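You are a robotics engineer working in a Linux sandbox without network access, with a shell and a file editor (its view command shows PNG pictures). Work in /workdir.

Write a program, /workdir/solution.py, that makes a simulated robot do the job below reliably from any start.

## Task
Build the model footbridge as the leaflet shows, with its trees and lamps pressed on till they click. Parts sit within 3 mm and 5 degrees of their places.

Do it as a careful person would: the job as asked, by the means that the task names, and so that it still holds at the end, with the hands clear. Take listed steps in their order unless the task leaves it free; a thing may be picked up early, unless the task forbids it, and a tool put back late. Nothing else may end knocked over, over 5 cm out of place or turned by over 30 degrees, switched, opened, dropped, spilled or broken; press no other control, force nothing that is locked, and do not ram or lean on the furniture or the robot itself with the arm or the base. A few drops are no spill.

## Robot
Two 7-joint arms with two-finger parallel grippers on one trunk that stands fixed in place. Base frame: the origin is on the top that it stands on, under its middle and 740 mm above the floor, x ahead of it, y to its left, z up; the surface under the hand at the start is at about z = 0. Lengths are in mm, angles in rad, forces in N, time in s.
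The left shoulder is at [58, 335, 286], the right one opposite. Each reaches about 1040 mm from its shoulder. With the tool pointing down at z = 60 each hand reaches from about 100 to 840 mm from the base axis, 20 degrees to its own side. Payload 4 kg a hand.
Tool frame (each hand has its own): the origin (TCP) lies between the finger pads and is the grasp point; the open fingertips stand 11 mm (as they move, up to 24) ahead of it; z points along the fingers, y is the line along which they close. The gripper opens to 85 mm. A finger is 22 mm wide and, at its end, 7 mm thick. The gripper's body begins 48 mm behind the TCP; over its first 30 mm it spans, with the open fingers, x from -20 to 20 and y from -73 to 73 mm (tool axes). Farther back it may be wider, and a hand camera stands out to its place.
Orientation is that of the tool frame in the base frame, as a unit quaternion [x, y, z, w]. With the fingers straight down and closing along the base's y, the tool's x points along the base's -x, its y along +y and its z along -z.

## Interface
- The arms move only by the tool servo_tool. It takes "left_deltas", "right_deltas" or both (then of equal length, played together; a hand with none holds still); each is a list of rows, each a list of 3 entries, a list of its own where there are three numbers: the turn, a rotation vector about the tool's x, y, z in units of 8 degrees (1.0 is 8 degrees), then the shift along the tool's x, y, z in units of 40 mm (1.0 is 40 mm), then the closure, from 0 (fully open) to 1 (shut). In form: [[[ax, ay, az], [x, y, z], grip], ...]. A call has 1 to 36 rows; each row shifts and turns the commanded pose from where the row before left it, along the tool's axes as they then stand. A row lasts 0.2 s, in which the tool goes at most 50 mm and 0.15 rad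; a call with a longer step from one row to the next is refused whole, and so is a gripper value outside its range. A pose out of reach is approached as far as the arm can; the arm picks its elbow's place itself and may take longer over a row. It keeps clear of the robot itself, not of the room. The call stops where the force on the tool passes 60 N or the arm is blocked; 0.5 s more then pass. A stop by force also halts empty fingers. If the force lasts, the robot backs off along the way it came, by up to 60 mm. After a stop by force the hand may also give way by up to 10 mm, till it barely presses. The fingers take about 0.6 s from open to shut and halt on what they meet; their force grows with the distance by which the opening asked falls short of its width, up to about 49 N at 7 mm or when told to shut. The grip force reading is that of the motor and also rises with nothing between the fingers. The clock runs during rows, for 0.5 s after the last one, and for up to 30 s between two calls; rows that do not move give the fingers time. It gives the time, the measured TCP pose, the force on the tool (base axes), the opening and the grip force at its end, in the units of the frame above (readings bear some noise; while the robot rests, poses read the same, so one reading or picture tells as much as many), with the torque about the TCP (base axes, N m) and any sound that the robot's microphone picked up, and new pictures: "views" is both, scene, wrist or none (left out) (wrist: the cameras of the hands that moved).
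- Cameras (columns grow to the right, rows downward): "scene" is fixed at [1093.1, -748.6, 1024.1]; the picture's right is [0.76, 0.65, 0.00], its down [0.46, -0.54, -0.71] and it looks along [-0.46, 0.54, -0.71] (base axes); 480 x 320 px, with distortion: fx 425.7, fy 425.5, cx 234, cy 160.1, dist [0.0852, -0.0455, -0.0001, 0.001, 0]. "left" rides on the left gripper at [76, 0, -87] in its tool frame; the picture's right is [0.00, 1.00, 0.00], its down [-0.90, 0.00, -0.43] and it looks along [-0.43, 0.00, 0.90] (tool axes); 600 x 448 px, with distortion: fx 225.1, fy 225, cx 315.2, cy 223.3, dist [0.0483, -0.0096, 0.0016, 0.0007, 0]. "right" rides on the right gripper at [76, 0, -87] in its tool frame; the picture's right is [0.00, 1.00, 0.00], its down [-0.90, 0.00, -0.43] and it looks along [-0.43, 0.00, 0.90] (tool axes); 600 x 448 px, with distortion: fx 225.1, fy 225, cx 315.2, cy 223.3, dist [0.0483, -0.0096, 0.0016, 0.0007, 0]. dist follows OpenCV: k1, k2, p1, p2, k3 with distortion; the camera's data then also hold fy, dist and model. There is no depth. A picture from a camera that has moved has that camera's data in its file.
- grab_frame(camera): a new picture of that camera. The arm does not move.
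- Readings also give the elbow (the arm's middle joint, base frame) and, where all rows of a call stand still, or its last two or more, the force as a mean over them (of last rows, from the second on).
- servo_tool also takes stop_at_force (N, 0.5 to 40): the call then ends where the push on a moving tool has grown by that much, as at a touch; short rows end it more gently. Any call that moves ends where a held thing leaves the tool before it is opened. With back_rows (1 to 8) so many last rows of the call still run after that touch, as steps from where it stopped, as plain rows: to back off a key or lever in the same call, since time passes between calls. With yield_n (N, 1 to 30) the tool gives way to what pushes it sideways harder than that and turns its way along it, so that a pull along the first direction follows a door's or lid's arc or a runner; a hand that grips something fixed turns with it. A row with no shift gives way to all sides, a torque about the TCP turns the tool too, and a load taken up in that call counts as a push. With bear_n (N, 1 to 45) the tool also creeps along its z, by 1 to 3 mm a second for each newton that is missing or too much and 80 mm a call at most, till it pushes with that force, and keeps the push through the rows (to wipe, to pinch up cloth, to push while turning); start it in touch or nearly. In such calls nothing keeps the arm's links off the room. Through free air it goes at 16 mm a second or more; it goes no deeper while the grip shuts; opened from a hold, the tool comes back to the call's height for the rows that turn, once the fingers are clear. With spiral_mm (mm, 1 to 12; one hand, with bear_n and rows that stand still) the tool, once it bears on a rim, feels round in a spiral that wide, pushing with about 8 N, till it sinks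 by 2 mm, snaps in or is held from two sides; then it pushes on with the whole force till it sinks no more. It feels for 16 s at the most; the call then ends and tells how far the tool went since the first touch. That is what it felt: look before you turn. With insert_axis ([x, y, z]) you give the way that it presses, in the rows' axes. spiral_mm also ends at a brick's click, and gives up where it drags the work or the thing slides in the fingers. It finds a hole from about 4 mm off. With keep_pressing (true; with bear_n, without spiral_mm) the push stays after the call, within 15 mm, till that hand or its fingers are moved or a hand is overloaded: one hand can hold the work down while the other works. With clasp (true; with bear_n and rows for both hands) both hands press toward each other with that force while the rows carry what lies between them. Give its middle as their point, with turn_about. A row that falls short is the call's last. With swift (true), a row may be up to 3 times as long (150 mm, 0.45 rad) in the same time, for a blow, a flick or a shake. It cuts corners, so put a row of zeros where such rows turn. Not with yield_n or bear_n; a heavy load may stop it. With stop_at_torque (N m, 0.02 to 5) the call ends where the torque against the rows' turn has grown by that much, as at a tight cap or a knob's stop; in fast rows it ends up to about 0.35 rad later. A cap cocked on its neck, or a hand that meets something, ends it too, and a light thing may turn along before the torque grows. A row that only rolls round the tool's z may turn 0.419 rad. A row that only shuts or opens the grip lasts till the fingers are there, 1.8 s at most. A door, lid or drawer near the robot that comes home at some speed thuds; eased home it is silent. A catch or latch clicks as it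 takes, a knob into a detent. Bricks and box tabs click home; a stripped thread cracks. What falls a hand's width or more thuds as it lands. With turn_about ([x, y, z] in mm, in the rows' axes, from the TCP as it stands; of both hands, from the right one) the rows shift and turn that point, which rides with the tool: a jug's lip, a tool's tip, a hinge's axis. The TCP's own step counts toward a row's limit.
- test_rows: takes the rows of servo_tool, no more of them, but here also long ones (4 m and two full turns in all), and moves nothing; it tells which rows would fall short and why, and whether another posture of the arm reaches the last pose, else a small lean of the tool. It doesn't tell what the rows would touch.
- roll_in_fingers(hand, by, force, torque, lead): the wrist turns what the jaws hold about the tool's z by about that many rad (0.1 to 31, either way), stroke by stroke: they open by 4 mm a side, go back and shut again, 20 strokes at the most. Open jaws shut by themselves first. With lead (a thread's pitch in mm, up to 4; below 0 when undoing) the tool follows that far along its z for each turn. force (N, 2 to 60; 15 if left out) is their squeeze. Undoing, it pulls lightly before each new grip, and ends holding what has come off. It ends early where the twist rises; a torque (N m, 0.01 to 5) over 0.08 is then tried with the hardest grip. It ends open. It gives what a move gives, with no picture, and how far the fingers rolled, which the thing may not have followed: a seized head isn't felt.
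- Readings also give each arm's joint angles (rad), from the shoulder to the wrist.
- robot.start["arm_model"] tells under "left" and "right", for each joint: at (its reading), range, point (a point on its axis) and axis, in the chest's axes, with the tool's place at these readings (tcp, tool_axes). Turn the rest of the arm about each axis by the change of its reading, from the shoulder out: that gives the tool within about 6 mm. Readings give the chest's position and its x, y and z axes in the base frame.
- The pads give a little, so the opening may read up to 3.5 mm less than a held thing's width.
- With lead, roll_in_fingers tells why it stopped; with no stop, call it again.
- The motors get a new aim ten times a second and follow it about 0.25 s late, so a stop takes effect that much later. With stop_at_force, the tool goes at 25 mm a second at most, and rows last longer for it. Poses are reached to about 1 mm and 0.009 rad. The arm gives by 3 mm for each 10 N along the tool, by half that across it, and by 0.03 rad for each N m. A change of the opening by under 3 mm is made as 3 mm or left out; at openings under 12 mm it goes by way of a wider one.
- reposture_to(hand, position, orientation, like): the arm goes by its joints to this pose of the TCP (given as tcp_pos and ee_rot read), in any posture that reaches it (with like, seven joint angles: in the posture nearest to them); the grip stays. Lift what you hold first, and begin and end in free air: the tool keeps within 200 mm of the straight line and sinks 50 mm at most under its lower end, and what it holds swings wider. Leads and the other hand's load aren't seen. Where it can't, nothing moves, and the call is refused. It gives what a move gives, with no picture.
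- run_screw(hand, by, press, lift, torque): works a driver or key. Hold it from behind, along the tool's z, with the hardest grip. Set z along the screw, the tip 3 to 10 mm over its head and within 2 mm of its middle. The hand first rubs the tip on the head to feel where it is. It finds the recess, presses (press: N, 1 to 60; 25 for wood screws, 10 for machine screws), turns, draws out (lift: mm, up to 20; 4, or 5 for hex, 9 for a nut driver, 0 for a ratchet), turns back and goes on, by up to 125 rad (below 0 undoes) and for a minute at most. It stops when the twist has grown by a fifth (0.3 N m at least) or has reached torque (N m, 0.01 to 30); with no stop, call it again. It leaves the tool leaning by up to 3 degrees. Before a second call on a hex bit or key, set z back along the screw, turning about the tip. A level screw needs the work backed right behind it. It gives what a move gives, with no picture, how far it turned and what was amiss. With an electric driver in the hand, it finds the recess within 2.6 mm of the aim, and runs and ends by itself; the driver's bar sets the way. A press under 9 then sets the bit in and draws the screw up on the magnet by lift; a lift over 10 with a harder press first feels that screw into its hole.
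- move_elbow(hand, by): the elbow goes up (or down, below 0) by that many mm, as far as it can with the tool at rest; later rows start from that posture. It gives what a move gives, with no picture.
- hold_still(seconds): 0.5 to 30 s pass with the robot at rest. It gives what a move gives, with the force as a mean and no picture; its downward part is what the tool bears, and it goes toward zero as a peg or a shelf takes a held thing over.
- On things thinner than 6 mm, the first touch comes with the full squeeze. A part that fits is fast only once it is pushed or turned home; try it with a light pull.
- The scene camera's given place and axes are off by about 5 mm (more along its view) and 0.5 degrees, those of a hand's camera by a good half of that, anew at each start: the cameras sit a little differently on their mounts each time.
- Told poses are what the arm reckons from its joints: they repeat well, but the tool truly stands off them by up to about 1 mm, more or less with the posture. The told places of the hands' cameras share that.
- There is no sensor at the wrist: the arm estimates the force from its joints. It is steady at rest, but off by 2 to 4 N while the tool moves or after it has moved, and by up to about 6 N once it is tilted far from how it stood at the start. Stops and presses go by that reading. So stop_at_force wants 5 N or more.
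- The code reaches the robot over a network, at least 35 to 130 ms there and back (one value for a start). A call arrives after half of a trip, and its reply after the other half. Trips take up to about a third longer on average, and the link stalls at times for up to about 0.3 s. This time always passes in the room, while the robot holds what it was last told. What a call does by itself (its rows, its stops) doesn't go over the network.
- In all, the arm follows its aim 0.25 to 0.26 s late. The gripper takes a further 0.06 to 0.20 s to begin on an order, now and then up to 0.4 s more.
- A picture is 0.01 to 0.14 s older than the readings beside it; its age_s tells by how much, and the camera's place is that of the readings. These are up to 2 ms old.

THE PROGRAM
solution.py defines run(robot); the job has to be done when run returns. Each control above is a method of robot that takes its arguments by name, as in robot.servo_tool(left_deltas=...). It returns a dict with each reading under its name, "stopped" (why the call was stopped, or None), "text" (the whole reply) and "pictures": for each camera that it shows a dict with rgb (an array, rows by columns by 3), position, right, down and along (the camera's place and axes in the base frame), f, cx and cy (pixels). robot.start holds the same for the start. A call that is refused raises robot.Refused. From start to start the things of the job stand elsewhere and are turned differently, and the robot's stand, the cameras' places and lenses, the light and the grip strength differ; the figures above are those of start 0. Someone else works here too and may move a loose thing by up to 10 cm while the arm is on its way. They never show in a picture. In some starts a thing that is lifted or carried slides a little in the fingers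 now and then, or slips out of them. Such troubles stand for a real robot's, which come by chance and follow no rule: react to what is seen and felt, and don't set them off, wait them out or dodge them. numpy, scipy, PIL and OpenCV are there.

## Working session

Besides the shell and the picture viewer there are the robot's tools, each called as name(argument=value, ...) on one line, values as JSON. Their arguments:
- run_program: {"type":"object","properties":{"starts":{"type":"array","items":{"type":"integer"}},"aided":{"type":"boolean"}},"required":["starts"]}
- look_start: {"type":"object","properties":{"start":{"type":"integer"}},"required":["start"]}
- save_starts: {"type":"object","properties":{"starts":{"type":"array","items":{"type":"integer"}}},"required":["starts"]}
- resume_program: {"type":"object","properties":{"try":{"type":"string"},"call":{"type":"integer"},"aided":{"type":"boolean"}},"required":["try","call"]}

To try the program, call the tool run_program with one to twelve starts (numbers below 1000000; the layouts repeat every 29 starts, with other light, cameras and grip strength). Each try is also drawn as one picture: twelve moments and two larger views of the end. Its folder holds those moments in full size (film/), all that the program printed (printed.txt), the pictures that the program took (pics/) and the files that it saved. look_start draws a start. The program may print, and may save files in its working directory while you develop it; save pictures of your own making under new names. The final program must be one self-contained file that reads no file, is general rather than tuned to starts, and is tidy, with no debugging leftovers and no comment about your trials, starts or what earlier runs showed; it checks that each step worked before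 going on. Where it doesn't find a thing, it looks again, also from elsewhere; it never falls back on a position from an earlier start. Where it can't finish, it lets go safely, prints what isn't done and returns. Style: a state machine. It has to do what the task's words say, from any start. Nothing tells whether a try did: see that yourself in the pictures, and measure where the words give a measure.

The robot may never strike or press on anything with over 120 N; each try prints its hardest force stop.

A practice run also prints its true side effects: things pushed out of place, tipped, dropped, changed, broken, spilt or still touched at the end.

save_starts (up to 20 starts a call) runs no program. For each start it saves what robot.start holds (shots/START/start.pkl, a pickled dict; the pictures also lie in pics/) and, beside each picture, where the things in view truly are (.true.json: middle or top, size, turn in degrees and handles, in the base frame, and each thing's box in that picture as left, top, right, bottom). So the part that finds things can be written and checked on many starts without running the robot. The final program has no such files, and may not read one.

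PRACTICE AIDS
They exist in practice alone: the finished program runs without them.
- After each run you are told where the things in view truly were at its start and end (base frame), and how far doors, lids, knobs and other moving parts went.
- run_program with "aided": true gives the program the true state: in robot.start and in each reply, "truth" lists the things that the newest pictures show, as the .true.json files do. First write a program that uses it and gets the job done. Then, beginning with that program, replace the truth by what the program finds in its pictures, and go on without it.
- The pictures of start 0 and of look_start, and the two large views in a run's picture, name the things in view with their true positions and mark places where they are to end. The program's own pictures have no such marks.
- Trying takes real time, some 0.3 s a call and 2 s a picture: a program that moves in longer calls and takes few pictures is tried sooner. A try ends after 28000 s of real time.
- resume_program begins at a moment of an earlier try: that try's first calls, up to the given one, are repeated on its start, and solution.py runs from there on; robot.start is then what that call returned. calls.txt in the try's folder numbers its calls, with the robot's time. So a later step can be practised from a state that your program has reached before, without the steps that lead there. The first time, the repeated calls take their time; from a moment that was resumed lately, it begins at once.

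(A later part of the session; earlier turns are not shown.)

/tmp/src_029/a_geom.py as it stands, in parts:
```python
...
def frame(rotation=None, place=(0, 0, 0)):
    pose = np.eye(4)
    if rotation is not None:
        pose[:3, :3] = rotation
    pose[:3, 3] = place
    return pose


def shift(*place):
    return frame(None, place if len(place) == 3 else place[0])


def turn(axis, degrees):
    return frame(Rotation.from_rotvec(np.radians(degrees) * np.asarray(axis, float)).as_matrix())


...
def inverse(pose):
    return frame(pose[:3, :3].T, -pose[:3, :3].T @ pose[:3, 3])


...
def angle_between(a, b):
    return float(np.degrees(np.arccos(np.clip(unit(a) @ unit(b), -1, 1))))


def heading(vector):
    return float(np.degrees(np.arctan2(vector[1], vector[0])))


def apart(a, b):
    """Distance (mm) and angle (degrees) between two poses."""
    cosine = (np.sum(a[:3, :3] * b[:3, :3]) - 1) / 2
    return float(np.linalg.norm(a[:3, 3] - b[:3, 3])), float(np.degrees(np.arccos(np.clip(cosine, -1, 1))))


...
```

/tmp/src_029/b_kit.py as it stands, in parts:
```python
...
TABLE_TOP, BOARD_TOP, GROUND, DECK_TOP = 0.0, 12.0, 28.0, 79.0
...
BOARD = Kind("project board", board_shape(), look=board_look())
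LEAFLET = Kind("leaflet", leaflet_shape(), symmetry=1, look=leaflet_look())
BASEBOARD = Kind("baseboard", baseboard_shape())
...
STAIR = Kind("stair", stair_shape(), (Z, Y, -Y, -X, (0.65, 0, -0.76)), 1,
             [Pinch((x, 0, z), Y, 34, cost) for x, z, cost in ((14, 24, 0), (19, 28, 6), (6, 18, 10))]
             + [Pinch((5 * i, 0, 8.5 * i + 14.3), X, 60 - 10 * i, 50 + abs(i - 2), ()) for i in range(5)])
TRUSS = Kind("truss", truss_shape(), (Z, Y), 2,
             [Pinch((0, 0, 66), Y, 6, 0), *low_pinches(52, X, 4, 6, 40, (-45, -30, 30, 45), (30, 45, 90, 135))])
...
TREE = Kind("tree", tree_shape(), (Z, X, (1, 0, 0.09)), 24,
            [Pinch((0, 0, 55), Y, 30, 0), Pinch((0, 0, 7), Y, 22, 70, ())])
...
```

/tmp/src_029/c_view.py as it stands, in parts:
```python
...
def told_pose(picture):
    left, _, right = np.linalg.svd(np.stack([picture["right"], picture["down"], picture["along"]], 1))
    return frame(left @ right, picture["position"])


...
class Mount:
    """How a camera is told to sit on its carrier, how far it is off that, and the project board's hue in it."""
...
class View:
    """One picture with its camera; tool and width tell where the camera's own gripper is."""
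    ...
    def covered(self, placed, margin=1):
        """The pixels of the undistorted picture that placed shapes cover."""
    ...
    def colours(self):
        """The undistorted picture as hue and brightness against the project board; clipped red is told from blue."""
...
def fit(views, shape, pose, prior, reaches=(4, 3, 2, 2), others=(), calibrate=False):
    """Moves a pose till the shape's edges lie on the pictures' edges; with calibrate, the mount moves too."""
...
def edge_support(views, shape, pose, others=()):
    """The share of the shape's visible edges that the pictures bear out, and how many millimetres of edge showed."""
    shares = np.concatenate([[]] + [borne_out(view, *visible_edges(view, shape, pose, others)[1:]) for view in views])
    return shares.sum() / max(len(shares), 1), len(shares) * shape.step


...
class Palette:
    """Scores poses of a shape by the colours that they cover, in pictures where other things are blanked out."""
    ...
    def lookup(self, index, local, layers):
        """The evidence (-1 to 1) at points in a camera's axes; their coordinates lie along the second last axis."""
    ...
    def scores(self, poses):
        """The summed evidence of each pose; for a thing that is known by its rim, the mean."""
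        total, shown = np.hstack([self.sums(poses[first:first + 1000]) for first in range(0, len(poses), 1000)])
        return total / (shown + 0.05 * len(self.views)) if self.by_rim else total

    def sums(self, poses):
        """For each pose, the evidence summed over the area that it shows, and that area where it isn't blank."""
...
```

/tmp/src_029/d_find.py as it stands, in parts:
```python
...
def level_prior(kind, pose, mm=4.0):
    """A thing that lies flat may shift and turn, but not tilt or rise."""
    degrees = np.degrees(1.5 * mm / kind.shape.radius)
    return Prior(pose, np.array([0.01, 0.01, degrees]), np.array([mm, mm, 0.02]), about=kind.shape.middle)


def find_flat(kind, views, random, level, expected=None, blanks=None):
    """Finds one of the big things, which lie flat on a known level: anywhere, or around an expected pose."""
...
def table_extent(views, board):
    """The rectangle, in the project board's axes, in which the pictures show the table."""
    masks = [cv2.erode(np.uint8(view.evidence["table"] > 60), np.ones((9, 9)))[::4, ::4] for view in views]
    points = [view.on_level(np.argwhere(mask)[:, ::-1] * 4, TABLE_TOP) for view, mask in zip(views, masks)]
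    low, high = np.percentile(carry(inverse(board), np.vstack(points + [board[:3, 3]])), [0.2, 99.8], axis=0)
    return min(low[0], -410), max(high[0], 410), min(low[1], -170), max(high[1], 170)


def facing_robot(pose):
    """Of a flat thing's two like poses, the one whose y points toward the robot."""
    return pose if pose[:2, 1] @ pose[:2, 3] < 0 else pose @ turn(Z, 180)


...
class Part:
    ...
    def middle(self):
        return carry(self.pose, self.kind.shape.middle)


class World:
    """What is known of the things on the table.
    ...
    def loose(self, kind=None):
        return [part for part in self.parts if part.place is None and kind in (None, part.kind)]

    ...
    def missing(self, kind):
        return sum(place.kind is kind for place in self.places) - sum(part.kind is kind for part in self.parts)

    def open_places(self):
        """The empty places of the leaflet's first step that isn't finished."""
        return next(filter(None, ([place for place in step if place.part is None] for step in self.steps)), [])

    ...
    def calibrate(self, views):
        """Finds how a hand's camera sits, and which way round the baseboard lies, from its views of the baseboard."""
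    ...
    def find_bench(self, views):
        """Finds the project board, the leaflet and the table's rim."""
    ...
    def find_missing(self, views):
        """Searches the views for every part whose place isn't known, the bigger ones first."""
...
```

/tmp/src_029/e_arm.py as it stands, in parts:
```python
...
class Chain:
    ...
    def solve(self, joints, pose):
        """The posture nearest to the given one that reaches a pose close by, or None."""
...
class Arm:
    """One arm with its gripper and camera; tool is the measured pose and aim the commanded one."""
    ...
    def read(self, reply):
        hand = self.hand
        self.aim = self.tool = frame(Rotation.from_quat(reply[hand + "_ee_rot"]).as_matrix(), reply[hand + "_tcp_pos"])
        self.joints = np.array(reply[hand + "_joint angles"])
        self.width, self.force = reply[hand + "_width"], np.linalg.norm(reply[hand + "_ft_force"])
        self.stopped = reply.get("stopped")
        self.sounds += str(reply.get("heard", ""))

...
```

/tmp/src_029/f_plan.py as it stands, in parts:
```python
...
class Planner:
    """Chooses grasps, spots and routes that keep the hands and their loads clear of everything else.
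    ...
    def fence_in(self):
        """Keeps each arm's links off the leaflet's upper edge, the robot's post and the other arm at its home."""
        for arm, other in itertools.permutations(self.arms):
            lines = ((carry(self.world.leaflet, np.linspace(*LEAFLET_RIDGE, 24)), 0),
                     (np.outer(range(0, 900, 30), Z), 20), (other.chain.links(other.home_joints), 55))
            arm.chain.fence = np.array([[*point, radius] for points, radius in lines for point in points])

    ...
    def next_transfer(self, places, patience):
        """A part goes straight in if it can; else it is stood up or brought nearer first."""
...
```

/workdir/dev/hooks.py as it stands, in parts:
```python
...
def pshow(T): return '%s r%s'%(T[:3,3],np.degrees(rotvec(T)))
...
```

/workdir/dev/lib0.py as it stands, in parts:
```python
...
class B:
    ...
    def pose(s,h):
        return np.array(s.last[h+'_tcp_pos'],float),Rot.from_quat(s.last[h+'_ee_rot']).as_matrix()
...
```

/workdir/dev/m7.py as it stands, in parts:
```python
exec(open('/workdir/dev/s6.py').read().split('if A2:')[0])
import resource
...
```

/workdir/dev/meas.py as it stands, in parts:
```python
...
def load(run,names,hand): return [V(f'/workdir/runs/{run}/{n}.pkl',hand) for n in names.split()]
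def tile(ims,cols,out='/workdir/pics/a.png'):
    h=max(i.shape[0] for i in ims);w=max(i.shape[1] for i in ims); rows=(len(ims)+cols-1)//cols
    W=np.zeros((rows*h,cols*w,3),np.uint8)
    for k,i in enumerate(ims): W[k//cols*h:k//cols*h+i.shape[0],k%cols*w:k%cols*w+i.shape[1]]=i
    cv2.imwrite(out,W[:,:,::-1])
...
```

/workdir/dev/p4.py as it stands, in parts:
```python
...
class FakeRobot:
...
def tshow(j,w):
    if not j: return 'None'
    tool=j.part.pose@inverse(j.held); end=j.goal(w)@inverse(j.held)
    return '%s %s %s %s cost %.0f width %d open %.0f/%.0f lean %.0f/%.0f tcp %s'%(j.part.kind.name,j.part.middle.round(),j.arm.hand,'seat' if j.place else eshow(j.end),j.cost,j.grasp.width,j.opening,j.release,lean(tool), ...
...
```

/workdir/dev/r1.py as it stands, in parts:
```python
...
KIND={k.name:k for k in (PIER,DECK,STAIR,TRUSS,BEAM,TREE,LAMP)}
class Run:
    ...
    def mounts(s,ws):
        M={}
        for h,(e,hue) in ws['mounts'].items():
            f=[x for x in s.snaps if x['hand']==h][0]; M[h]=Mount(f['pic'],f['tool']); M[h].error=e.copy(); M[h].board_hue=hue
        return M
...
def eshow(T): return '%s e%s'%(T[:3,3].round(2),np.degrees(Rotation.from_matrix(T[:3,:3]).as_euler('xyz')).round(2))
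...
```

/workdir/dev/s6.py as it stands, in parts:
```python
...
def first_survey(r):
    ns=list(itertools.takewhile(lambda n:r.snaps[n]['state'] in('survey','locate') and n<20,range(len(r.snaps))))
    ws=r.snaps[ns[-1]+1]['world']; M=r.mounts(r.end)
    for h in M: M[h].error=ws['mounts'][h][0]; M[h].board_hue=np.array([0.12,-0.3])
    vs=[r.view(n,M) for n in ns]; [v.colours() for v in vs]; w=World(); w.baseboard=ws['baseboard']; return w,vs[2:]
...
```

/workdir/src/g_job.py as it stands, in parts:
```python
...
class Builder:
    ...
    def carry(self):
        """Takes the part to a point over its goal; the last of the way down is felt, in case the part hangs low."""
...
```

```bash
cd /workdir; cat > dev/q1.py <<'E'
exec(open('/workdir/dev/r1.py').read())
import json,os
# views of a plain run, from its pics/ folder
class Plain:
    def __init__(s,name):
        s.d='/workdir/runs/'+name+'/pics/'; s.names=sorted((os.path.basename(f)[:-4] for f in glob.glob(s.d+'*.png') if 'scene' not in f),key=lambda n:int(n.split('_')[0]))
        st=pickle.load(open('/workdir/shots/0/start.pkl','rb')); s.mounts={}
        for h in('left','right'):
            tool=frame(Rotation.from_quat(st[h+'_ee_rot']).as_matrix(),st[h+'_tcp_pos']); s.mounts[h]=Mount(st['pictures'][h],tool)
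    def view(s,n,width=85):
        pic=json.load(open(s.d+n+'.json')); pic['rgb']=cv2.imread(s.d+n+'.png')[:,:,::-1].copy(); h=n.split('_')[1]; m=s.mounts[h]
        v=View(pic,m,told_pose(pic)@inverse(m.told),width); v.name=n; v.hand=h; return v
    def survey(s,base):
        vs=[s.view(n) for n in s.names[:22]]; [v.colours() for v in vs[2:4]]; w=World(); w.baseboard=base; out=[]
        for h in('right','left'):
            seen=[v for v in vs[4:] if v.hand==h][:9]; ok=w.calibrate(seen); out+=seen
        w.find_bench(out); return w,out
def parts(w):
    for k in KIND.values(): print('   '+k.name+''.join(' %s t%.0f s%.2f c%.2f'%(p.middle.round(),angle_between(p.pose[:3,2],Z),p.seen.support,p.seen.colour) for p in w.loose(k) if hasattr(p,'seen'))+' MISS'*w.missing(k),flush=True)
E
cat > /tmp/t.py <<'E'
exec(open('/workdir/dev/q1.py').read())
P=Plain('029_start227'); print(P.names)
w,vs=P.survey(shift(476,-125,28)@turn(Z,96)); print(eshow(w.baseboard),eshow(w.board),eshow(w.leaflet),np.round(w.extent))
for seed in range(3):
    w.parts=[]; w.random=np.random.default_rng(seed); w.find_missing(vs); parts(w)
E
python3 /tmp/t.py; grep -n "part \|SURVEY" runs/030_start227/log.txt | head -20
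```

```text
['000_left', '000_right', '002_right', '003_left', '011_right', '016_right', '021_right', '024_right', '028_right', '031_right', '035_right', '038_right', '042_right', '048_left', '051_left', '055_left', '058_left', '061_left', '065_left', '069_left', '072_left', '076_left', '083_right', '087_right', '090_right', '093_right', '097_right', '100_right', '103_right', '107_right', '113_left', '116_left', '119_left', '123_left', '126_left', '129_left', '132_left', '136_left', '139_left', '144_left', '150_left', '155_left', '162_left', '165_left', '170_left', '176_left', '181_left', '188_left', '191_left', '199_right', '205_right', '210_right', '216_right', '220_right', '227_left', '232_left', '238_left', '244_left', '252_right', '255_right', '258_right', '261_right', '264_right', '267_right', '270_right', '273_right', '277_right', '282_left', '285_left', '288_left', '291_left', '294_left', '297_left', '301_left', '304_left', '307_left', '313_right', '317_right', '321_right', '324_right', '327_right', '330_right', '333_right', '336_right', '339_right', '345_left', '348_left', '351_left', '354_left', '357_left', '360_left', '363_left', '366_left', '372_right', '375_right', '378_right', '382_right', '385_right', '388_right', '391_right', '394_right', '397_right', '402_left', '405_left', '408_left', '411_left', '414_left', '418_left', '421_left', '424_left', '427_left', '433_right', '436_right', '440_right', '443_right', '446_right', '450_right', '453_right', '456_right', '459_right', '464_left', '467_left', '471_left', '474_left', '477_left', '480_left', '483_left', '487_left', '490_left', '496_right', '500_right', '503_right', '506_right', '509_right', '512_right', '515_right', '518_right', '521_right', '527_left', '531_left', '534_left', '537_left', '540_left', '543_left',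 '546_left', '549_left', '552_left']
[ 476.91 -126.16   28.  ] e[-0.    0.01 96.37] [ 525.55 -121.16   12.04] e[ 0.    0.02 89.9 ] [314.86 -16.41   0.06] e[-0.02  0.   -1.47] [-590.  589. -200.  486.]
   pier [511. 208.  36.] t0 s0.60 c0.69 [550. 133.  36.] t0 s0.59 c0.62
   deck [ 611. -120.   20.] t0 s0.57 c0.93
   stair [537. 305.  31.] t14 s0.64 c0.90 [692. 315.  25.] t0 s0.53 c0.86
   truss [ 505. -430.   55.] t0 s0.61 c0.92 [ 505. -485.   55.] t0 s0.59 c0.86
   cross beam [ 622. -355.   17.] t0 s0.68 c0.91 [ 673. -181.   17.] t0 s0.70 c0.93 [ 678. -264.   17.] t0 s0.73 c0.95
   tree [584. 238.  27.] t90 s0.68 c0.71 [426. 323.  15.] t90 s0.69 c0.71
   lamp [626.  54.  54.] t0 s0.63 c0.42 [626. 109.  54.] t0 s0.68 c0.33
   pier [511. 208.  36.] t0 s0.60 c0.69 [550. 133.  36.] t0 s0.59 c0.62
   deck [ 611. -120.   20.] t0 s0.57 c0.93
   stair [537. 305.  31.] t14 s0.64 c0.90 [692. 315.  25.] t0 s0.53 c0.86
   truss [ 505. -430.   55.] t0 s0.61 c0.92 [ 505. -485.   55.] t0 s0.59 c0.86
   cross beam [ 622. -355.   17.] t0 s0.68 c0.91 [ 673. -181.   17.] t0 s0.70 c0.93 [ 678. -264.   17.] t0 s0.73 c0.95
   tree [584. 238.  27.] t90 s0.68 c0.71 [426. 323.  15.] t90 s0.69 c0.72
   lamp [626.  54.  54.] t0 s0.63 c0.41 [626. 109.  54.] t0 s0.68 c0.32
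   pier [511. 208.  36.] t0 s0.60 c0.69 [550. 133.  36.] t0 s0.59 c0.62
   deck [ 611. -121.   20.] t0 s0.57 c0.94
   stair [537. 305.  31.] t14 s0.64 c0.90 [692. 315.  25.] t0 s0.53 c0.86
   truss [ 505. -430.   55.] t0 s0.61 c0.92 [ 505. -485.   55.] t0 s0.59 c0.85
   cross beam [ 622. -355.   17.] t0 s0.68 c0.91 [ 673. -181.   17.] t0 s0.70 c0.93 [ 678. -264.   17.] t0 s0.73 c0.95
   tree [584. 238.  27.] t90 s0.67 c0.70 [426. 322.  15.] t90 s0.67 c0.70
   lamp [626.  54.  54.] t0 s0.63 c0.44 [626. 109.  54.] t0 s0.68 c0.33
6:SURVEY
48:  part deck [ 610.4 -120.4   19.5] [ -0.   -0.  -90.1] 0.71 c0.94
49:  part truss [ 504.7 -430.2   54.7] [  0.   -0.  179.9] 0.60 c0.92
50:  part truss [ 504.6 -485.3   54.7] [0. 0. 0.] 0.59 c0.87
51:  part pier [510.3 208.9  36.2] [ 0.  -0.  43.3] 0.60 c0.67
52:  part pier [549.1 133.8  36.1] [ -0.   -0.  140.9] 0.59 c0.60
53:  part stair [536.  306.1  32. ] [ -0.3  13.5 155.4] 0.62 c0.89
54:  part stair [691.6 315.8  25.5] [  -0.     0.  -142.9] 0.51 c0.81
55:  part tree [583.1 238.6  27.1] [-90.  -84.1 -61.4] 0.68 c0.70
56:  part tree [425.4 323.6  15.2] [ -0.9 -90.  169. ] 0.64 c0.70
57:  part cross beam [ 621.9 -355.6   16.5] [ -0.    0.  172.8] 0.68 c0.89
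58:  part cross beam [ 673.2 -181.4   16.5] [ 0.  -0.  22.6] 0.75 c0.93
59:  part cross beam [ 678.  -264.2   16.5] [   0.     0.  -147.4] 0.73 c0.95
60:  part lamp [625.1  54.5  54. ] [  0.    0.  -94.2] 0.69 c0.45
61:  part lamp [625.2 109.5  54. ] [  -0.     0.  -106.8] 0.71 c0.32
67:  plan pier [549. 134.  36.] left place 0 cost 9 width 30 open 48/38 lean 0/0 cam -129/-174 tcp in part [ 0.    0.   36.74]
106:  plan pier [510. 209.  36.] left place 1 cost 31 width 58 open 76/66 lean 0/0 cam 43/96 tcp in part [ 0.    0.   32.57]
126:  part deck [ 610.4 -120.4   19.5] [ -0.   -0.  -90.1] 0.71 c0.94
127:  part truss [ 504.7 -430.2   54.7] [  0.   -0.  179.9] 0.60 c0.92
128:  part truss [ 504.6 -485.3   54.7] [0. 0. 0.] 0.59 c0.87
```

```bash
cd /workdir; cat > /tmp/t.py <<'E'
exec(open('/workdir/dev/q1.py').read())
P=Plain('029_start227')
pic=json.load(open(P.d+'001_scene.json')); pic['rgb']=cv2.imread(P.d+'001_scene.png')[:,:,::-1].copy()
w0=World(); base=find_flat(BASEBOARD,[P.view('002_right'),P.view('003_left'),View(pic,Mount(pic))],w0.random,GROUND-14); print(eshow(base))
vs=[P.view(n) for n in P.names[4:22]]; w=w0; w.baseboard=base
for h in('right','left'): print(w.calibrate([v for v in vs if v.hand==h]),eshow(w.baseboard),pshow(P.mounts[h].error))
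for seed in range(24):
    w.random=np.random.default_rng(seed); ok=w.find_bench(vs); print(seed,ok,eshow(w.board),eshow(w.leaflet),np.round(w.extent),flush=True)
E
python3 /tmp/t.py; sed -n 120,145p runs/030_start227/log.txt | cut -c1-170
```

```text
[ 476.19 -123.92   28.  ] e[ 0.    0.   97.18]
True [ 476.03 -125.08   28.  ] e[-0.    0.01 96.41] [ 0.36 -0.64  8.26] r[-0.28  0.11  0.04]
True [ 476.91 -126.16   28.  ] e[-0.    0.01 96.37] [-3.11 -0.23  2.49] r[-0.16  0.04  0.04]
0 True [ 525.55 -121.16   12.04] e[ 0.    0.02 89.9 ] [314.86 -16.4    0.06] e[-0.02  0.   -1.47] [-590.  589. -200.  486.]
1 True [ 525.55 -121.16   12.04] e[ 0.    0.02 89.9 ] [314.87 -16.41   0.06] e[-0.02  0.   -1.47] [-590.  589. -200.  486.]
2 True [ 525.55 -121.16   12.04] e[ 0.    0.02 89.9 ] [314.87 -16.41   0.06] e[-0.02  0.   -1.47] [-590.  589. -200.  486.]
3 True [ 525.55 -121.16   12.04] e[ 0.    0.02 89.9 ] [314.87 -16.41   0.06] e[-0.02  0.   -1.47] [-590.  589. -200.  486.]
4 True [ 525.55 -121.16   12.04] e[ 0.    0.02 89.9 ] [314.87 -16.41   0.06] e[-0.02  0.   -1.47] [-590.  589. -200.  486.]
5 True [ 525.55 -121.17   12.04] e[ 0.    0.02 89.9 ] [314.87 -16.41   0.06] e[-0.02  0.   -1.47] [-590.  589. -200.  486.]
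6 True [ 525.55 -121.16   12.04] e[ 0.    0.02 89.9 ] [314.87 -16.41   0.06] e[-0.02  0.   -1.47] [-590.  589. -200.  486.]
7 True [ 525.55 -121.16   12.04] e[ 0.    0.02 89.9 ] [314.86 -16.4    0.06] e[-0.02  0.   -1.47] [-590.  589. -200.  486.]
8 True [ 525.55 -121.16   12.04] e[ 0.    0.02 89.9 ] [314.87 -16.41   0.06] e[-0.02  0.   -1.47] [-590.  589. -200.  486.]
9 True [ 525.55 -121.16   12.04] e[ 0.    0.02 89.9 ] [314.87 -16.41   0.06] e[-0.02  0.   -1.47] [-590.  589. -200.  486.]
10 True [ 525.55 -121.16   12.04] e[ 0.    0.02 89.9 ] [314.87 -16.41   0.06] e[-0.02  0.   -1.47] [-590.  589. -200.  486.]
11 True [ 525.55 -121.16   12.04] e[ 0.    0.02 89.9 ] [314.86 -16.41   0.06] e[-0.02  0.   -1.47] [-590.  589. -200.  486.]
12 True [ 525.55 -121.17   12.04] e[ 0.    0.02 89.9 ] [314.87 -16.41   0.06] e[-0.02  0.   -1.47] [-590.  589. -200.  486.]
13 True [ 525.55 -121.17   12.04] e[ 0.    0.02 89.9 ] [314.87 -16.41   0.06] e[-0.02  0.   -1.47] [-590.  589. -200.  486.]
14 True [ 525.55 -121.16   12.04] e[ 0.    0.02 89.9 ] [314.87 -16.41   0.06] e[-0.02  0.   -1.47] [-590.  589. -200.  486.]
15 True [ 525.55 -121.16   12.04] e[ 0.    0.02 89.9 ] [314.87 -16.41   0.06] e[-0.02  0.   -1.47] [-590.  589. -200.  486.]
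16 True [ 525.55 -121.15   12.04] e[ 0.    0.02 89.9 ] [314.87 -16.41   0.06] e[-0.02  0.   -1.47] [-590.  589. -200.  486.]
17 True [ 525.55 -121.15   12.04] e[ 0.    0.02 89.9 ] [314.87 -16.41   0.06] e[-0.02  0.   -1.47] [-590.  589. -200.  486.]
18 True [ 525.55 -121.16   12.04] e[ 0.    0.02 89.9 ] [314.87 -16.41   0.06] e[-0.02  0.   -1.47] [-590.  589. -200.  486.]
19 True [ 525.55 -121.16   12.04] e[ 0.    0.02 89.9 ] [314.86 -16.4    0.06] e[-0.02  0.   -1.47] [-590.  589. -200.  486.]
20 True [ 525.55 -121.16   12.04] e[ 0.    0.02 89.9 ] [314.87 -16.41   0.06] e[-0.02  0.   -1.47] [-590.  589. -200.  486.]
21 True [ 525.55 -121.16   12.04] e[ 0.    0.02 89.9 ] [314.87 -16.41   0.06] e[-0.02  0.   -1.47] [-590.  589. -200.  486.]
22 True [ 525.55 -121.15   12.04] e[ 0.    0.02 89.9 ] [314.87 -16.41   0.06] e[-0.02  0.   -1.47] [-590.  589. -200.  486.]
23 True [ 525.55 -121.16   12.04] e[ 0.    0.02 89.9 ] [314.87 -16.41   0.06] e[-0.02  0.   -1.47] [-590.  589. -200.  486.]
  t180.2 l tcp[583.6 238.9 161.2] w85.2 g0 F[-2.  1. -1.]  
  view 27 left
  t184.3 l tcp[583.3 238.1 161.6] w85.2 g0 F[-1.  1. -1.]  
  view 28 left
  t188.3 l tcp[582.7 238.5 161.8] w85.2 g0 F[-1. -1. -0.]  
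  view 29 left
  part deck [ 610.4 -120.4   19.5] [ -0.   -0.  -90.1] 0.71 c0.94
  part truss [ 504.7 -430.2   54.7] [  0.   -0.  179.9] 0.60 c0.92
  part truss [ 504.6 -485.3   54.7] [0. 0. 0.] 0.59 c0.87
  part pier [510.  208.9  36.1] [ 0.   0.  43.4] 0.60 c0.67
  part stair [536.  306.1  32. ] [ -0.3  13.5 155.4] 0.62 c0.89
  part stair [691.6 315.8  25.5] [  -0.     0.  -142.9] 0.51 c0.81
  part tree [425.4 323.6  15.2] [  0.  -90.  168.2] 0.64 c0.70
  part cross beam [ 621.9 -355.6   16.5] [ -0.    0.  172.8] 0.68 c0.89
  part cross beam [ 673.2 -181.4   16.5] [ 0.  -0.  22.6] 0.75 c0.93
  part cross beam [ 678.  -264.2   16.5] [   0.     0.  -147.4] 0.73 c0.95
  part lamp [625.1  54.5  54. ] [-0.  -0.  96.4] 0.69 c0.45
  part lamp [625.2 109.5  54. ] [ 0.  -0.  96.4] 0.71 c0.32
  part tree [582.  240.1  27.2] [-179.8  -90.    28.5] 0.72 c0.81
CHOOSE
  plan pier [510. 209.  36.] left place 1 cost 31 width 58 open 76/66 lean 0/0 cam 43/96 tcp in part [ 0.    0.   32.57]
APPROACH
  t198.0 l tcp[510.6 209.5 127.6] w76.3 g0 F[0. 0. 0.]  
  t200.2 l tcp[510.  209.7  97.7] w76.3 g0 F[-0.  0.  1.]  
  view 30 left
  settle: change 0.3 0.2 support 0.62 355
```

```bash
cd /workdir; awk '{if($2-p>9)print prev" -> "$0; p=$2; prev=$0}' runs/029_start227/calls.txt | head -40; cat > /tmp/t.py <<'E'
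exec(open('/workdir/dev/q1.py').read())
P=Plain('029_start227')
w,vs=P.survey(shift(476,-125,28)@turn(Z,96))
def line(w): return ' | '.join('%s %s s%.2f c%.2f'%(p.kind.name[:5],p.middle.round(),p.seen.support,p.seen.colour) for p in w.parts if p.kind in(STAIR,TRUSS,TREE))+' n=%d'%len(w.parts)
for seed in range(int(A2[0]),int(A2[1])):
    w.parts=[]; w.random=np.random.default_rng(seed); t=time.time(); w.find_missing(vs); print(seed,line(w),'%.0fs'%(time.time()-t),flush=True)
E
export OMP_NUM_THREADS=1; python3 /tmp/t.py 3 13 > /tmp/o1 & python3 /tmp/t.py 13 23 > /tmp/o2; wait; cat /tmp/o1 /tmp/o2 | sed 's/  */ /g; s/\. / /g; s/\.\]/]/g'
```

```text
63 92.3 s grab_frame -> 64 122.4 s test_rows
118 191.0 s grab_frame -> 119 221.1 s test_rows
141 255.4 s grab_frame -> 142 272.9 s test_rows
164 311.1 s grab_frame -> 165 329.7 s test_rows
190 370.2 s grab_frame -> 191 385.6 s test_rows
212 426.9 s grab_frame -> 213 456.9 s test_rows
215 464.0 s reposture_to -> 216 480.7 s test_rows
271 547.0 s grab_frame -> 272 577.0 s test_rows
273 580.3 s servo_tool -> 274 596.9 s test_rows
327 672.7 s grab_frame -> 328 702.8 s test_rows
329 706.2 s servo_tool -> 330 723.1 s test_rows
385 796.9 s grab_frame -> 386 827.0 s test_rows
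387 830.4 s servo_tool -> 388 846.7 s test_rows
445 925.6 s grab_frame -> 446 955.7 s test_rows
447 958.9 s servo_tool -> 448 975.8 s test_rows
505 1069.9 s grab_frame -> 506 1100.0 s test_rows
Still running in the background as job /tmp/bash_jobs.1000/da9571fa6d6a (pid 23320).
```

```bash
cd /workdir; grep -B3 "^  cpu" runs/030_start227/log.txt | grep -v "^  t\|^--\|view" | cut -c1-130 | head -40; cat /tmp/o1 /tmp/o2 | sed 's/  */ /g; s/\. / /g; s/\.\]/]/g'; uptime
```

```text
  part cross beam [ 678.  -264.2   16.5] [   0.     0.  -147.4] 0.73 c0.95
  part lamp [625.1  54.5  54. ] [  0.    0.  -94.2] 0.69 c0.45
  part lamp [625.2 109.5  54. ] [  -0.     0.  -106.8] 0.71 c0.32
  cpu 76 s
  refit stair [156.8  -0.1   0.6] e[   0.    -0.3 -179.8] support 0.65
CHOOSE
  plan stair [536. 306.  32.] left place [593.  -83.1  12. ] e[ 0.   0.  96.3] cost 56 width 34 open 52/42 lean 14/0 cam -25/-84 t
  cpu 4 s
  refit cross beam [ 70.2  -0.3 116.2] e[ 0.3 -1.5 -0.6] support 0.76
CHOOSE
  plan tree [582. 240.  27.] left place [443.2 127.   12. ] e[   0.     0.  -113.7] cost 84 width 30 open 48/38 lean 30/60 cam 29/
  cpu 3 s
  refit deck [ 0.2 -0.2 36.5] e[-0.4  0.  -0.2] support 0.74
  refit pier [-105.1    0.5    0.6] e[-0.  -0.   0.2] support 0.67
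  refit pier [104.6  -0.4   0.6] e[-0.6  0.4  0.2] support 0.7
  cpu 4 s
3 truss [ 505 -430 55] s0.61 c0.92 | truss [ 505 -485 55] s0.59 c0.86 | stair [537 305 31] s0.64 c0.90 | stair [692 315 25] s0.53 c0.86 | tree [584 238 27] s0.68 c0.71 | tree [426 323 15] s0.69 c0.70 n=14 68s
4 truss [ 505 -430 55] s0.61 c0.92 | truss [ 505 -485 55] s0.59 c0.86 | stair [537 305 31] s0.64 c0.90 | stair [692 315 25] s0.53 c0.86 | tree [584 238 27] s0.67 c0.69 | tree [426 323 15] s0.69 c0.70 n=14 68s
5 truss [ 505 -430 55] s0.61 c0.92 | truss [ 505 -485 55] s0.59 c0.85 | stair [537 305 31] s0.64 c0.90 | stair [692 315 25] s0.53 c0.86 | tree [584 238 27] s0.67 c0.70 | tree [426 322 15] s0.68 c0.70 n=14 66s
6 truss [ 505 -430 55] s0.61 c0.92 | truss [ 505 -485 55] s0.59 c0.85 | stair [537 305 31] s0.64 c0.90 | stair [692 315 25] s0.53 c0.86 | tree [584 238 27] s0.67 c0.71 | tree [426 322 15] s0.67 c0.70 n=14 65s
7 truss [ 505 -430 55] s0.61 c0.92 | truss [ 505 -485 55] s0.59 c0.86 | stair [537 305 31] s0.64 c0.90 | stair [692 315 25] s0.53 c0.86 | tree [584 238 27] s0.68 c0.71 | tree [426 323 15] s0.69 c0.70 n=14 65s
8 truss [ 505 -430 55] s0.61 c0.92 | truss [ 505 -485 55] s0.59 c0.86 | stair [537 305 31] s0.64 c0.90 | stair [692 315 25] s0.53 c0.86 | tree [584 238 27] s0.68 c0.71 | tree [426 323 15] s0.68 c0.72 n=14 69s
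9 truss [ 505 -430 55] s0.61 c0.92 | truss [ 505 -485 55] s0.59 c0.85 | stair [537 305 31] s0.64 c0.90 | stair [692 315 25] s0.53 c0.86 | tree [584 238 27] s0.67 c0.70 | tree [426 322 15] s0.67 c0.70 n=14 71s
10 truss [ 505 -430 55] s0.61 c0.92 | truss [ 505 -485 55] s0.59 c0.85 | stair [537 305 31] s0.64 c0.90 | stair [692 315 25] s0.53 c0.86 | tree [584 238 27] s0.68 c0.71 | tree [426 323 15] s0.68 c0.70 n=14 72s
13 truss [ 505 -430 55] s0.61 c0.92 | truss [ 505 -485 55] s0.59 c0.85 | stair [537 305 31] s0.64 c0.90 | stair [692 315 25] s0.53 c0.86 | tree [584 238 27] s0.66 c0.69 | tree [426 323 15] s0.69 c0.71 n=14 69s
14 truss [ 505 -430 55] s0.61 c0.92 | truss [ 505 -485 55] s0.59 c0.85 | stair [537 305 31] s0.64 c0.90 | stair [692 315 25] s0.53 c0.86 | tree [584 238 27] s0.68 c0.71 | tree [426 322 15] s0.67 c0.70 n=14 66s
15 truss [ 505 -430 55] s0.61 c0.92 | truss [ 505 -485 55] s0.59 c0.86 | stair [537 305 31] s0.64 c0.90 | stair [692 315 25] s0.53 c0.86 | tree [584 238 27] s0.67 c0.69 | tree [426 323 15] s0.69 c0.72 n=14 68s
16 truss [ 505 -430 55] s0.61 c0.92 | truss [ 505 -485 55] s0.59 c0.85 | stair [537 305 31] s0.64 c0.90 | stair [692 315 25] s0.53 c0.86 | tree [584 238 27] s0.67 c0.70 | tree [426 323 15] s0.69 c0.71 n=14 67s
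17 truss [ 505 -430 55] s0.61 c0.92 | truss [ 505 -485 55] s0.59 c0.85 | stair [537 305 31] s0.64 c0.90 | stair [692 315 25] s0.53 c0.86 | tree [584 238 27] s0.68 c0.71 | tree [426 322 15] s0.67 c0.70 n=14 68s
18 truss [ 505 -430 55] s0.61 c0.92 | truss [ 505 -485 55] s0.59 c0.85 | stair [537 305 31] s0.64 c0.90 | stair [692 315 25] s0.53 c0.86 | tree [584 238 27] s0.66 c0.70 | tree [426 322 15] s0.67 c0.71 n=14 69s
19 truss [ 505 -430 55] s0.61 c0.92 | truss [ 505 -485 55] s0.59 c0.85 | stair [537 305 31] s0.64 c0.90 | stair [692 315 25] s0.53 c0.86 | tree [584 238 27] s0.67 c0.69 | tree [426 323 15] s0.69 c0.71 n=14 69s
20 truss [ 505 -430 55] s0.61 c0.92 | truss [ 505 -485 55] s0.59 c0.85 | stair [537 305 31] s0.64 c0.90 | stair [692 315 25] s0.53 c0.86 | tree [584 238 27] s0.67 c0.70 | tree [426 323 15] s0.68 c0.72 n=14 71s
 09:31:24 up 22:01,  0 users,  load average: 2.02, 1.90, 1.25
```

```bash
cd /workdir; kill -- -$(cat /tmp/bash_jobs.1000/da9571fa6d6a/pid) 2>/dev/null; cat > /tmp/t.py <<'E'
exec(open('/workdir/dev/q1.py').read())
P=Plain('029_start227')
w,vs=P.survey(shift(476,-125,28)@turn(Z,96)); true=w.board.copy()
hiding=[(BASEBOARD.shape,w.baseboard)]; blanks=[v.covered(hiding,2) for v in vs]; pal=Palette(vs,BOARD.look,blanks)
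if A2[0]=='0':
    print('score along X',' '.join('%d:%.3f'%(d,pal.scores((true@shift(d,0,0))[None])[0]) for d in range(-200,201,20)))
    print('edge along X',' '.join('%d:%.2f'%(d,edge_support(vs,BOARD.shape,true@shift(d,0,0),hiding)[0]) for d in range(-200,201,20)))
out=[]; t=time.time()
for seed in range(int(A2[0]),int(A2[1])):
    b=find_flat(BOARD,vs,np.random.default_rng(seed),TABLE_TOP,facing_robot(w.baseboard)@shift(0,-70,0),blanks); e=inverse(true)@b
    out.append('%.0f,%.0f,%.0f'%(e[0,3],e[1,3],heading(e[:3,0])))
    if time.time()-t>400: break
print(' '.join(out))
E
export OMP_NUM_THREADS=1; python3 /tmp/t.py 0 90 > /tmp/o1 & python3 /tmp/t.py 100 190 > /tmp/o2; wait; cat /tmp/o1 /tmp/o2
```

```text
score along X -200:0.074 -180:0.043 -160:0.126 -140:0.167 -120:0.139 -100:0.171 -80:0.197 -60:0.160 -40:0.230 -20:0.282 0:0.373 20:0.345 40:0.271 60:0.324 80:0.319 100:0.382 120:0.339 140:0.324 160:0.284 180:0.243 200:0.187
edge along X -200:0.41 -180:0.41 -160:0.41 -140:0.42 -120:0.43 -100:0.43 -80:0.45 -60:0.47 -40:0.49 -20:0.50 0:0.63 20:0.51 40:0.50 60:0.48 80:0.47 100:0.49 120:0.43 140:0.42 160:0.42 180:0.42 200:0.44
6,1,0 5,-0,0 5,1,1 6,1,0 6,1,0 6,1,0 5,1,-0 6,2,0 6,1,0 6,1,0 6,1,0 5,-0,0 6,1,0 6,1,0 5,1,-0 6,1,0 6,0,1 5,1,-0 6,1,0 6,1,0 5,1,1 5,1,-0 6,1,0 5,0,0 6,1,0 6,1,0 6,1,0 5,-0,0 6,1,0 5,1,-0 6,0,0 6,1,0 6,1,0 5,-0,0 5,1,-0 6,1,0 6,1,0 6,1,0 6,1,0 6,1,0 5,0,0 6,1,0 6,1,0 7,1,0 6,1,0 5,1,0 6,-0,0 5,1,-0 5,1,0 6,0,0 7,1,0 5,1,0 6,1,0 5,1,0 5,-0,0 6,0,0 7,1,0 6,1,0 5,-0,0 6,1,0 6,1,0 6,1,0 6,1,0 6,1,0 5,1,0 5,1,0 5,1,-0 5,-0,0 5,1,-0 6,1,0 5,1,-0 6,1,0 6,1,0 6,1,0 5,-0,0 6,1,0 6,1,0 5,1,0 6,-0,0 6,1,0 6,1,0 6,1,0 6,1,0 6,1,0 6,1,0 5,1,1 5,-0,0 5,-0,0 6,1,0 7,1,1
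6,1,0 5,-0,0 5,1,0 6,1,0 6,1,0 6,1,0 6,1,0 6,1,0 5,0,-0 6,1,0 6,1,0 6,1,0 6,1,0 6,0,0 6,1,0 6,1,0 6,1,0 5,1,0 6,-0,0 6,1,0 6,1,0 6,1,0 6,1,0 6,1,0 6,1,0 6,1,0 6,1,0 6,1,0 6,1,0 5,-0,0 5,1,0 6,1,0 5,1,-0 6,-0,0 6,1,0 5,1,-0 5,1,0 6,1,0 5,0,0 6,1,0 5,1,-0 6,1,0 5,-0,0 5,-0,0 6,1,0 6,1,0 5,-0,0 6,1,0 6,1,0 5,0,-0 5,1,0 5,1,1 5,-0,0 6,1,0 6,1,0 5,1,0 5,0,0 5,1,-0 5,1,-0 6,1,0 6,1,0 6,1,0 5,-0,0 5,1,0 6,1,0 6,0,0 5,1,-0 5,0,0 5,1,-0 7,1,0 6,1,0 6,1,0 6,1,0 6,1,0 6,1,0 5,1,0 5,1,0 5,1,-0 5,-0,0 6,0,0 6,1,0 6,1,0 7,1,0 5,-0,0 6,1,0 6,0,0 6,1,0 6,1,0 6,1,0 5,-0,0
```

```bash
cd /workdir; cat > /tmp/t.py <<'E'
exec(open('/workdir/dev/q1.py').read()); A2=[]
exec(open('/workdir/dev/p4.py').read().split("exec(open('/workdir/dev/r1.py').read())")[1])
P=Plain('029_start227')
w,vs=P.survey(shift(476,-125,28)@turn(Z,96)); true=w.board.copy()
ims=[]
for i in (1,2,10,11,12,17):
    v=vs[i]; ims.append(cv2.resize(cv2.undistort(v.rgb,v.matrix,v.dist),(300,224)))
for i in (1,2,10,11,12,17):
    v=vs[i]; e=v.evidence; ims.append(cv2.resize(np.uint8(np.clip(np.stack([e['board'],e['table'],e['path']],2).astype(float)*2.5,0,255)),(300,224)))
tile(ims,6)
print({h:m.board_hue for h,m in P.mounts.items()})
w.board=true@shift(100,0,0); w.extent=table_extent(vs,w.board); w.find_missing(vs); parts(w)
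arms=[Arm(FakeRobot(227),h) for h in('right','left')]
for a in arms: a.aim=a.tool=a.home; a.joints=a.chain.solve(a.home_joints,a.home)
pl=Planner(w,arms); pl.fence_in(); t=time.time(); print(tshow(pl.next_transfer(w.open_places(),1),w),'%.0fs'%(time.time()-t))
E
python3 /tmp/t.py
```

```text
{'left': array([ 0.12, -0.28], dtype=float32), 'right': array([ 0.12, -0.29], dtype=float32)}
   pier [511. 208.  36.] t0 s0.60 c0.69 [550. 133.  36.] t0 s0.59 c0.62
   deck [ 611. -120.   20.] t0 s0.57 c0.93
   stair [537. 305.  31.] t14 s0.64 c0.90 MISS
   truss [ 505. -430.   55.] t0 s0.61 c0.77 [ 505. -485.   55.] t0 s0.59 c0.83
   cross beam [ 622. -355.   17.] t0 s0.68 c0.91 [ 673. -181.   17.] t0 s0.70 c0.93 [ 678. -264.   17.] t0 s0.73 c0.95
   tree [584. 238.  27.] t90 s0.67 c0.69 [426. 322.  15.] t90 s0.67 c0.70
   lamp [626.  54.  54.] t0 s0.63 c0.42 [626. 109.  54.] t0 s0.68 c0.30
pier [550. 133.  36.] left seat cost 9 width 30 open 48/38 lean 0/0 tcp [ 0.  0. 37.] 18s
```

View /workdir/pics/a.png

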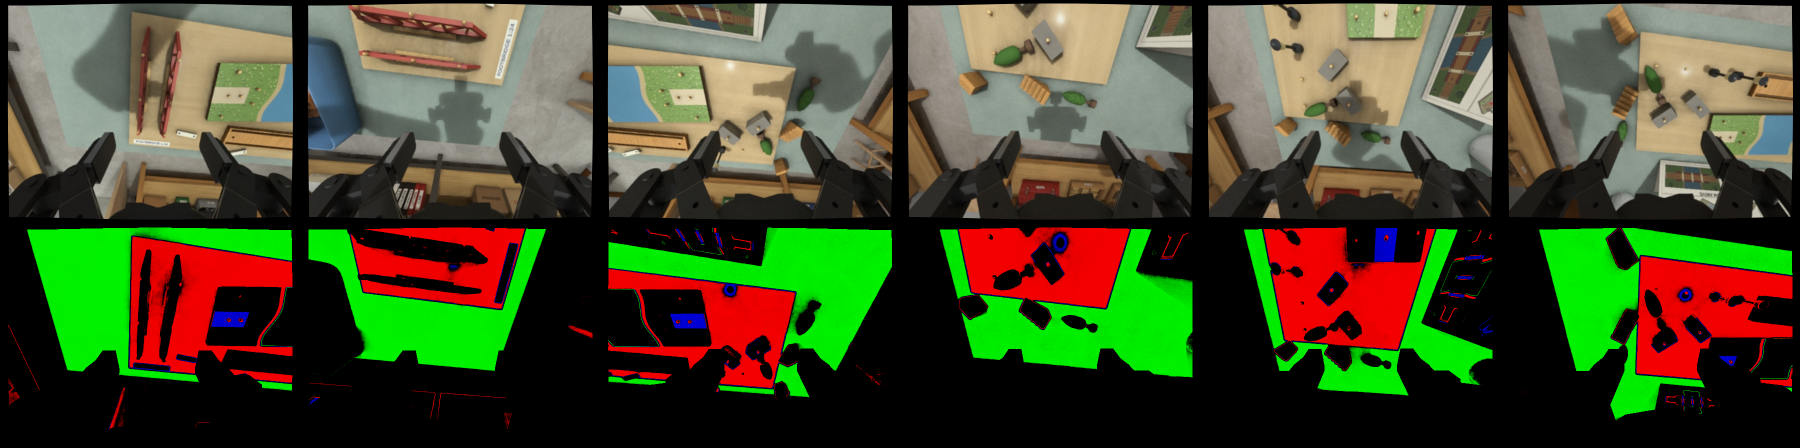

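```bash
cd /workdir; cat > /tmp/t.py <<'E'
exec(open('/workdir/dev/q1.py').read())
P=Plain('029_start227')
w,vs=P.survey(shift(476,-125,28)@turn(Z,96)); true=w.board.copy()
hiding=[(BASEBOARD.shape,w.baseboard)]; blanks=[v.covered(hiding,2) for v in vs]; pal=Palette(vs,BOARD.look,blanks)
pts,nor,paint=BOARD.look.skin; up=nor[:,2]>0; print(len(pts),up.sum(),nor[up,2].sum())
zone=np.array([('end%+d'%np.sign(p[0]) if abs(p[0])>340 and abs(p[1])<160 else 'side%+d'%np.sign(p[1]))+q for p,q in zip(pts,paint)])
for d in (0,6,100):
    pose=true@shift(d,0,0); print(d,[x.round(2) for x in pal.sums(pose[None])])
    T={z:np.zeros(2) for z in sorted(set(zone))}
    for i,v in enumerate(vs):
        loc=carry(inverse(v.camera)@pose,pts).T.astype(np.float32); val=pal.lookup(i,loc,pal.layers)
        eye=carry(inverse(pose),v.eye); area=np.maximum(np.r_[eye,1]/np.linalg.norm(eye-pal.middle)@pal.faces,0)
        for z in T: m=zone==z; T[z]+=[(val*area)[m].sum(),((val!=0)*area)[m].sum()]
    print('  '+' '.join('%s %.2f/%.2f'%(z,*T[z]) for z in T))
print([(z,int((zone[up]==z).sum())) for z in sorted(set(zone))])
E
python3 /tmp/t.py
```

```text
160 72 0.5036879609951244
0 [array([1.36]), array([2.74])]
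  end+1board 0.18/0.26 end+1table -0.07/0.28 end-1board 0.15/0.48 end-1table 0.08/0.24 side+1board 0.38/0.40 side+1table 0.33/0.46 side-1board 0.20/0.29 side-1table 0.09/0.34
6 [array([1.36]), array([2.72])]
  end+1board 0.11/0.27 end+1table 0.01/0.28 end-1board 0.13/0.47 end-1table 0.09/0.24 side+1board 0.38/0.40 side+1table 0.34/0.45 side-1board 0.21/0.29 side-1table 0.08/0.33
100 [array([1.34]), array([2.61])]
  end+1board -0.17/0.20 end+1table 0.22/0.23 end-1board 0.40/0.49 end-1table -0.16/0.26 side+1board 0.38/0.40 side+1table 0.35/0.44 side-1board 0.19/0.29 side-1table 0.13/0.31
[(np.str_('end+1board'), 6), (np.str_('end+1table'), 8), (np.str_('end-1board'), 9), (np.str_('end-1table'), 8), (np.str_('side+1board'), 9), (np.str_('side+1table'), 10), (np.str_('side-1board'), 11), (np.str_('side-1table'), 11)]
```

```bash
cd /workdir; cat > dev/q2.py <<'E'
import sys; RUNS=sys.argv[1:]; sys.argv=sys.argv[:1]
exec(open('/workdir/dev/s6.py').read())
for name in RUNS:
    try: r=Run(name); w,vs=first_survey(r)
    except Exception as e: print(name,'skip'); continue
    t0=time.time(); hiding=[(BASEBOARD.shape,w.baseboard)]; blanks=[v.covered(hiding,2) for v in vs]; line=name[4:]; exp=facing_robot(w.baseboard)@shift(0,-70,0)
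    for kind,axis,old in((BOARD,X,r.end['board']),(LEAFLET,Y,r.end['leaflet'])):
        p=find_flat(kind,vs,w.random,TABLE_TOP,exp,blanks)
        st=[p@shift(a*axis) for a in range(-156,157,12)]; F=[fit(vs,kind.shape,s,level_prior(kind,s),(8,5,3,2),hiding) for s in st]
        S=np.array([edge_support(vs,kind.shape,f,hiding)[0] for f in F]); b=F[S.argmax()]; far=[s for s,f in zip(S,F) if apart(f,b)[0]>15]
        line+=' | %s best %.2f rival %.2f colour off %.0f used off %.0f'%(kind.name[:4],S.max(),max(far),apart(p,b)[0],apart(old,b)[0]); exp=b@shift(0,190,0)@turn(Z,-90)
    print(line,'%.0fs'%(time.time()-t0),flush=True)
E
export OMP_NUM_THREADS=1; python3 dev/q2.py $(cd runs; ls -d 028_* 030_* 022_start10[0-5]) > /tmp/o1 & python3 dev/q2.py $(cd runs; ls -d 026_* 022_start10[6-9] 022_start11*) > /tmp/o2; wait; cat /tmp/o1 /tmp/o2
```

```text
start100 | proj best 0.68 rival 0.58 colour off 7 used off 0 | leaf best 0.50 rival 0.43 colour off 27 used off 0 13s
start101 | proj best 0.62 rival 0.53 colour off 7 used off 0 | leaf best 0.54 rival 0.45 colour off 3 used off 0 14s
start102 | proj best 0.67 rival 0.54 colour off 6 used off 0 | leaf best 0.47 rival 0.38 colour off 3 used off 0 13s
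start103 | proj best 0.58 rival 0.48 colour off 6 used off 0 | leaf best 0.47 rival 0.39 colour off 28 used off 0 13s
start104 | proj best 0.68 rival 0.57 colour off 6 used off 0 | leaf best 0.54 rival 0.46 colour off 27 used off 0 13s
start105 | proj best 0.61 rival 0.51 colour off 6 used off 0 | leaf best 0.50 rival 0.42 colour off 29 used off 0 13s
start212 | proj best 0.66 rival 0.54 colour off 2 used off 0 | leaf best 0.56 rival 0.48 colour off 3 used off 0 14s
start213 | proj best 0.62 rival 0.53 colour off 7 used off 0 | leaf best 0.62 rival 0.53 colour off 4 used off 0 12s
start214 | proj best 0.64 rival 0.55 colour off 7 used off 0 | leaf best 0.62 rival 0.54 colour off 28 used off 0 12s
start215 | proj best 0.67 rival 0.57 colour off 6 used off 0 | leaf best 0.48 rival 0.40 colour off 3 used off 0 12s
start216 | proj best 0.65 rival 0.56 colour off 7 used off 0 | leaf best 0.50 rival 0.42 colour off 29 used off 0 13s
start217 | proj best 0.61 rival 0.51 colour off 7 used off 0 | leaf best 0.47 rival 0.39 colour off 3 used off 0 13s
start218 | proj best 0.63 rival 0.51 colour off 6 used off 0 | leaf best 0.49 rival 0.39 colour off 4 used off 0 14s
start219 | proj best 0.66 rival 0.54 colour off 5 used off 0 | leaf best 0.51 rival 0.41 colour off 27 used off 0 14s
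start220 | proj best 0.56 rival 0.47 colour off 6 used off 0 | leaf best 0.39 rival 0.35 colour off 28 used off 0 13s
start221 | proj best 0.64 rival 0.54 colour off 7 used off 0 | leaf best 0.50 rival 0.42 colour off 28 used off 0 13s
start222 | proj best 0.58 rival 0.46 colour off 5 used off 0 | leaf best 0.44 rival 0.36 colour off 28 used off 0 14s
start223 | proj best 0.63 rival 0.53 colour off 4 used off 0 | leaf best 0.53 rival 0.43 colour off 29 used off 0 12s
start227 | proj best 0.67 rival 0.55 colour off 6 used off 0 | leaf best 0.56 rival 0.48 colour off 7 used off 0 13s
start106 | proj best 0.67 rival 0.56 colour off 6 used off 0 | leaf best 0.53 rival 0.45 colour off 29 used off 17 13s
start107 | proj best 0.64 rival 0.51 colour off 6 used off 0 | leaf best 0.46 rival 0.37 colour off 28 used off 0 13s
start109 | proj best 0.71 rival 0.59 colour off 8 used off 0 | leaf best 0.62 rival 0.51 colour off 28 used off 0 13s
start110 | proj best 0.65 rival 0.54 colour off 6 used off 0 | leaf best 0.58 rival 0.47 colour off 29 used off 0 13s
start111 | proj best 0.68 rival 0.55 colour off 5 used off 0 | leaf best 0.54 rival 0.47 colour off 29 used off 0 13s
start200 | proj best 0.64 rival 0.55 colour off 4 used off 0 | leaf best 0.55 rival 0.45 colour off 3 used off 0 13s
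026_start201 skip
start202 | proj best 0.68 rival 0.57 colour off 7 used off 0 | leaf best 0.46 rival 0.39 colour off 28 used off 0 13s
start203 | proj best 0.62 rival 0.53 colour off 7 used off 0 | leaf best 0.44 rival 0.35 colour off 26 used off 0 14s
start204 | proj best 0.61 rival 0.51 colour off 5 used off 0 | leaf best 0.51 rival 0.42 colour off 30 used off 0 13s
start205 | proj best 0.64 rival 0.51 colour off 7 used off 0 | leaf best 0.48 rival 0.40 colour off 30 used off 0 13s
start206 | proj best 0.57 rival 0.48 colour off 6 used off 0 | leaf best 0.53 rival 0.47 colour off 3 used off 0 13s
start207 | proj best 0.64 rival 0.51 colour off 10 used off 0 | leaf best 0.53 rival 0.46 colour off 27 used off 0 12s
start208 | proj best 0.66 rival 0.57 colour off 6 used off 0 | leaf best 0.59 rival 0.52 colour off 28 used off 0 12s
start209 | proj best 0.63 rival 0.54 colour off 5 used off 0 | leaf best 0.59 rival 0.50 colour off 30 used off 0 13s
start210 | proj best 0.63 rival 0.50 colour off 6 used off 0 | leaf best 0.56 rival 0.47 colour off 29 used off 0 13s
start211 | proj best 0.68 rival 0.56 colour off 5 used off 0 | leaf best 0.53 rival 0.49 colour off 29 used off 0 13s
```

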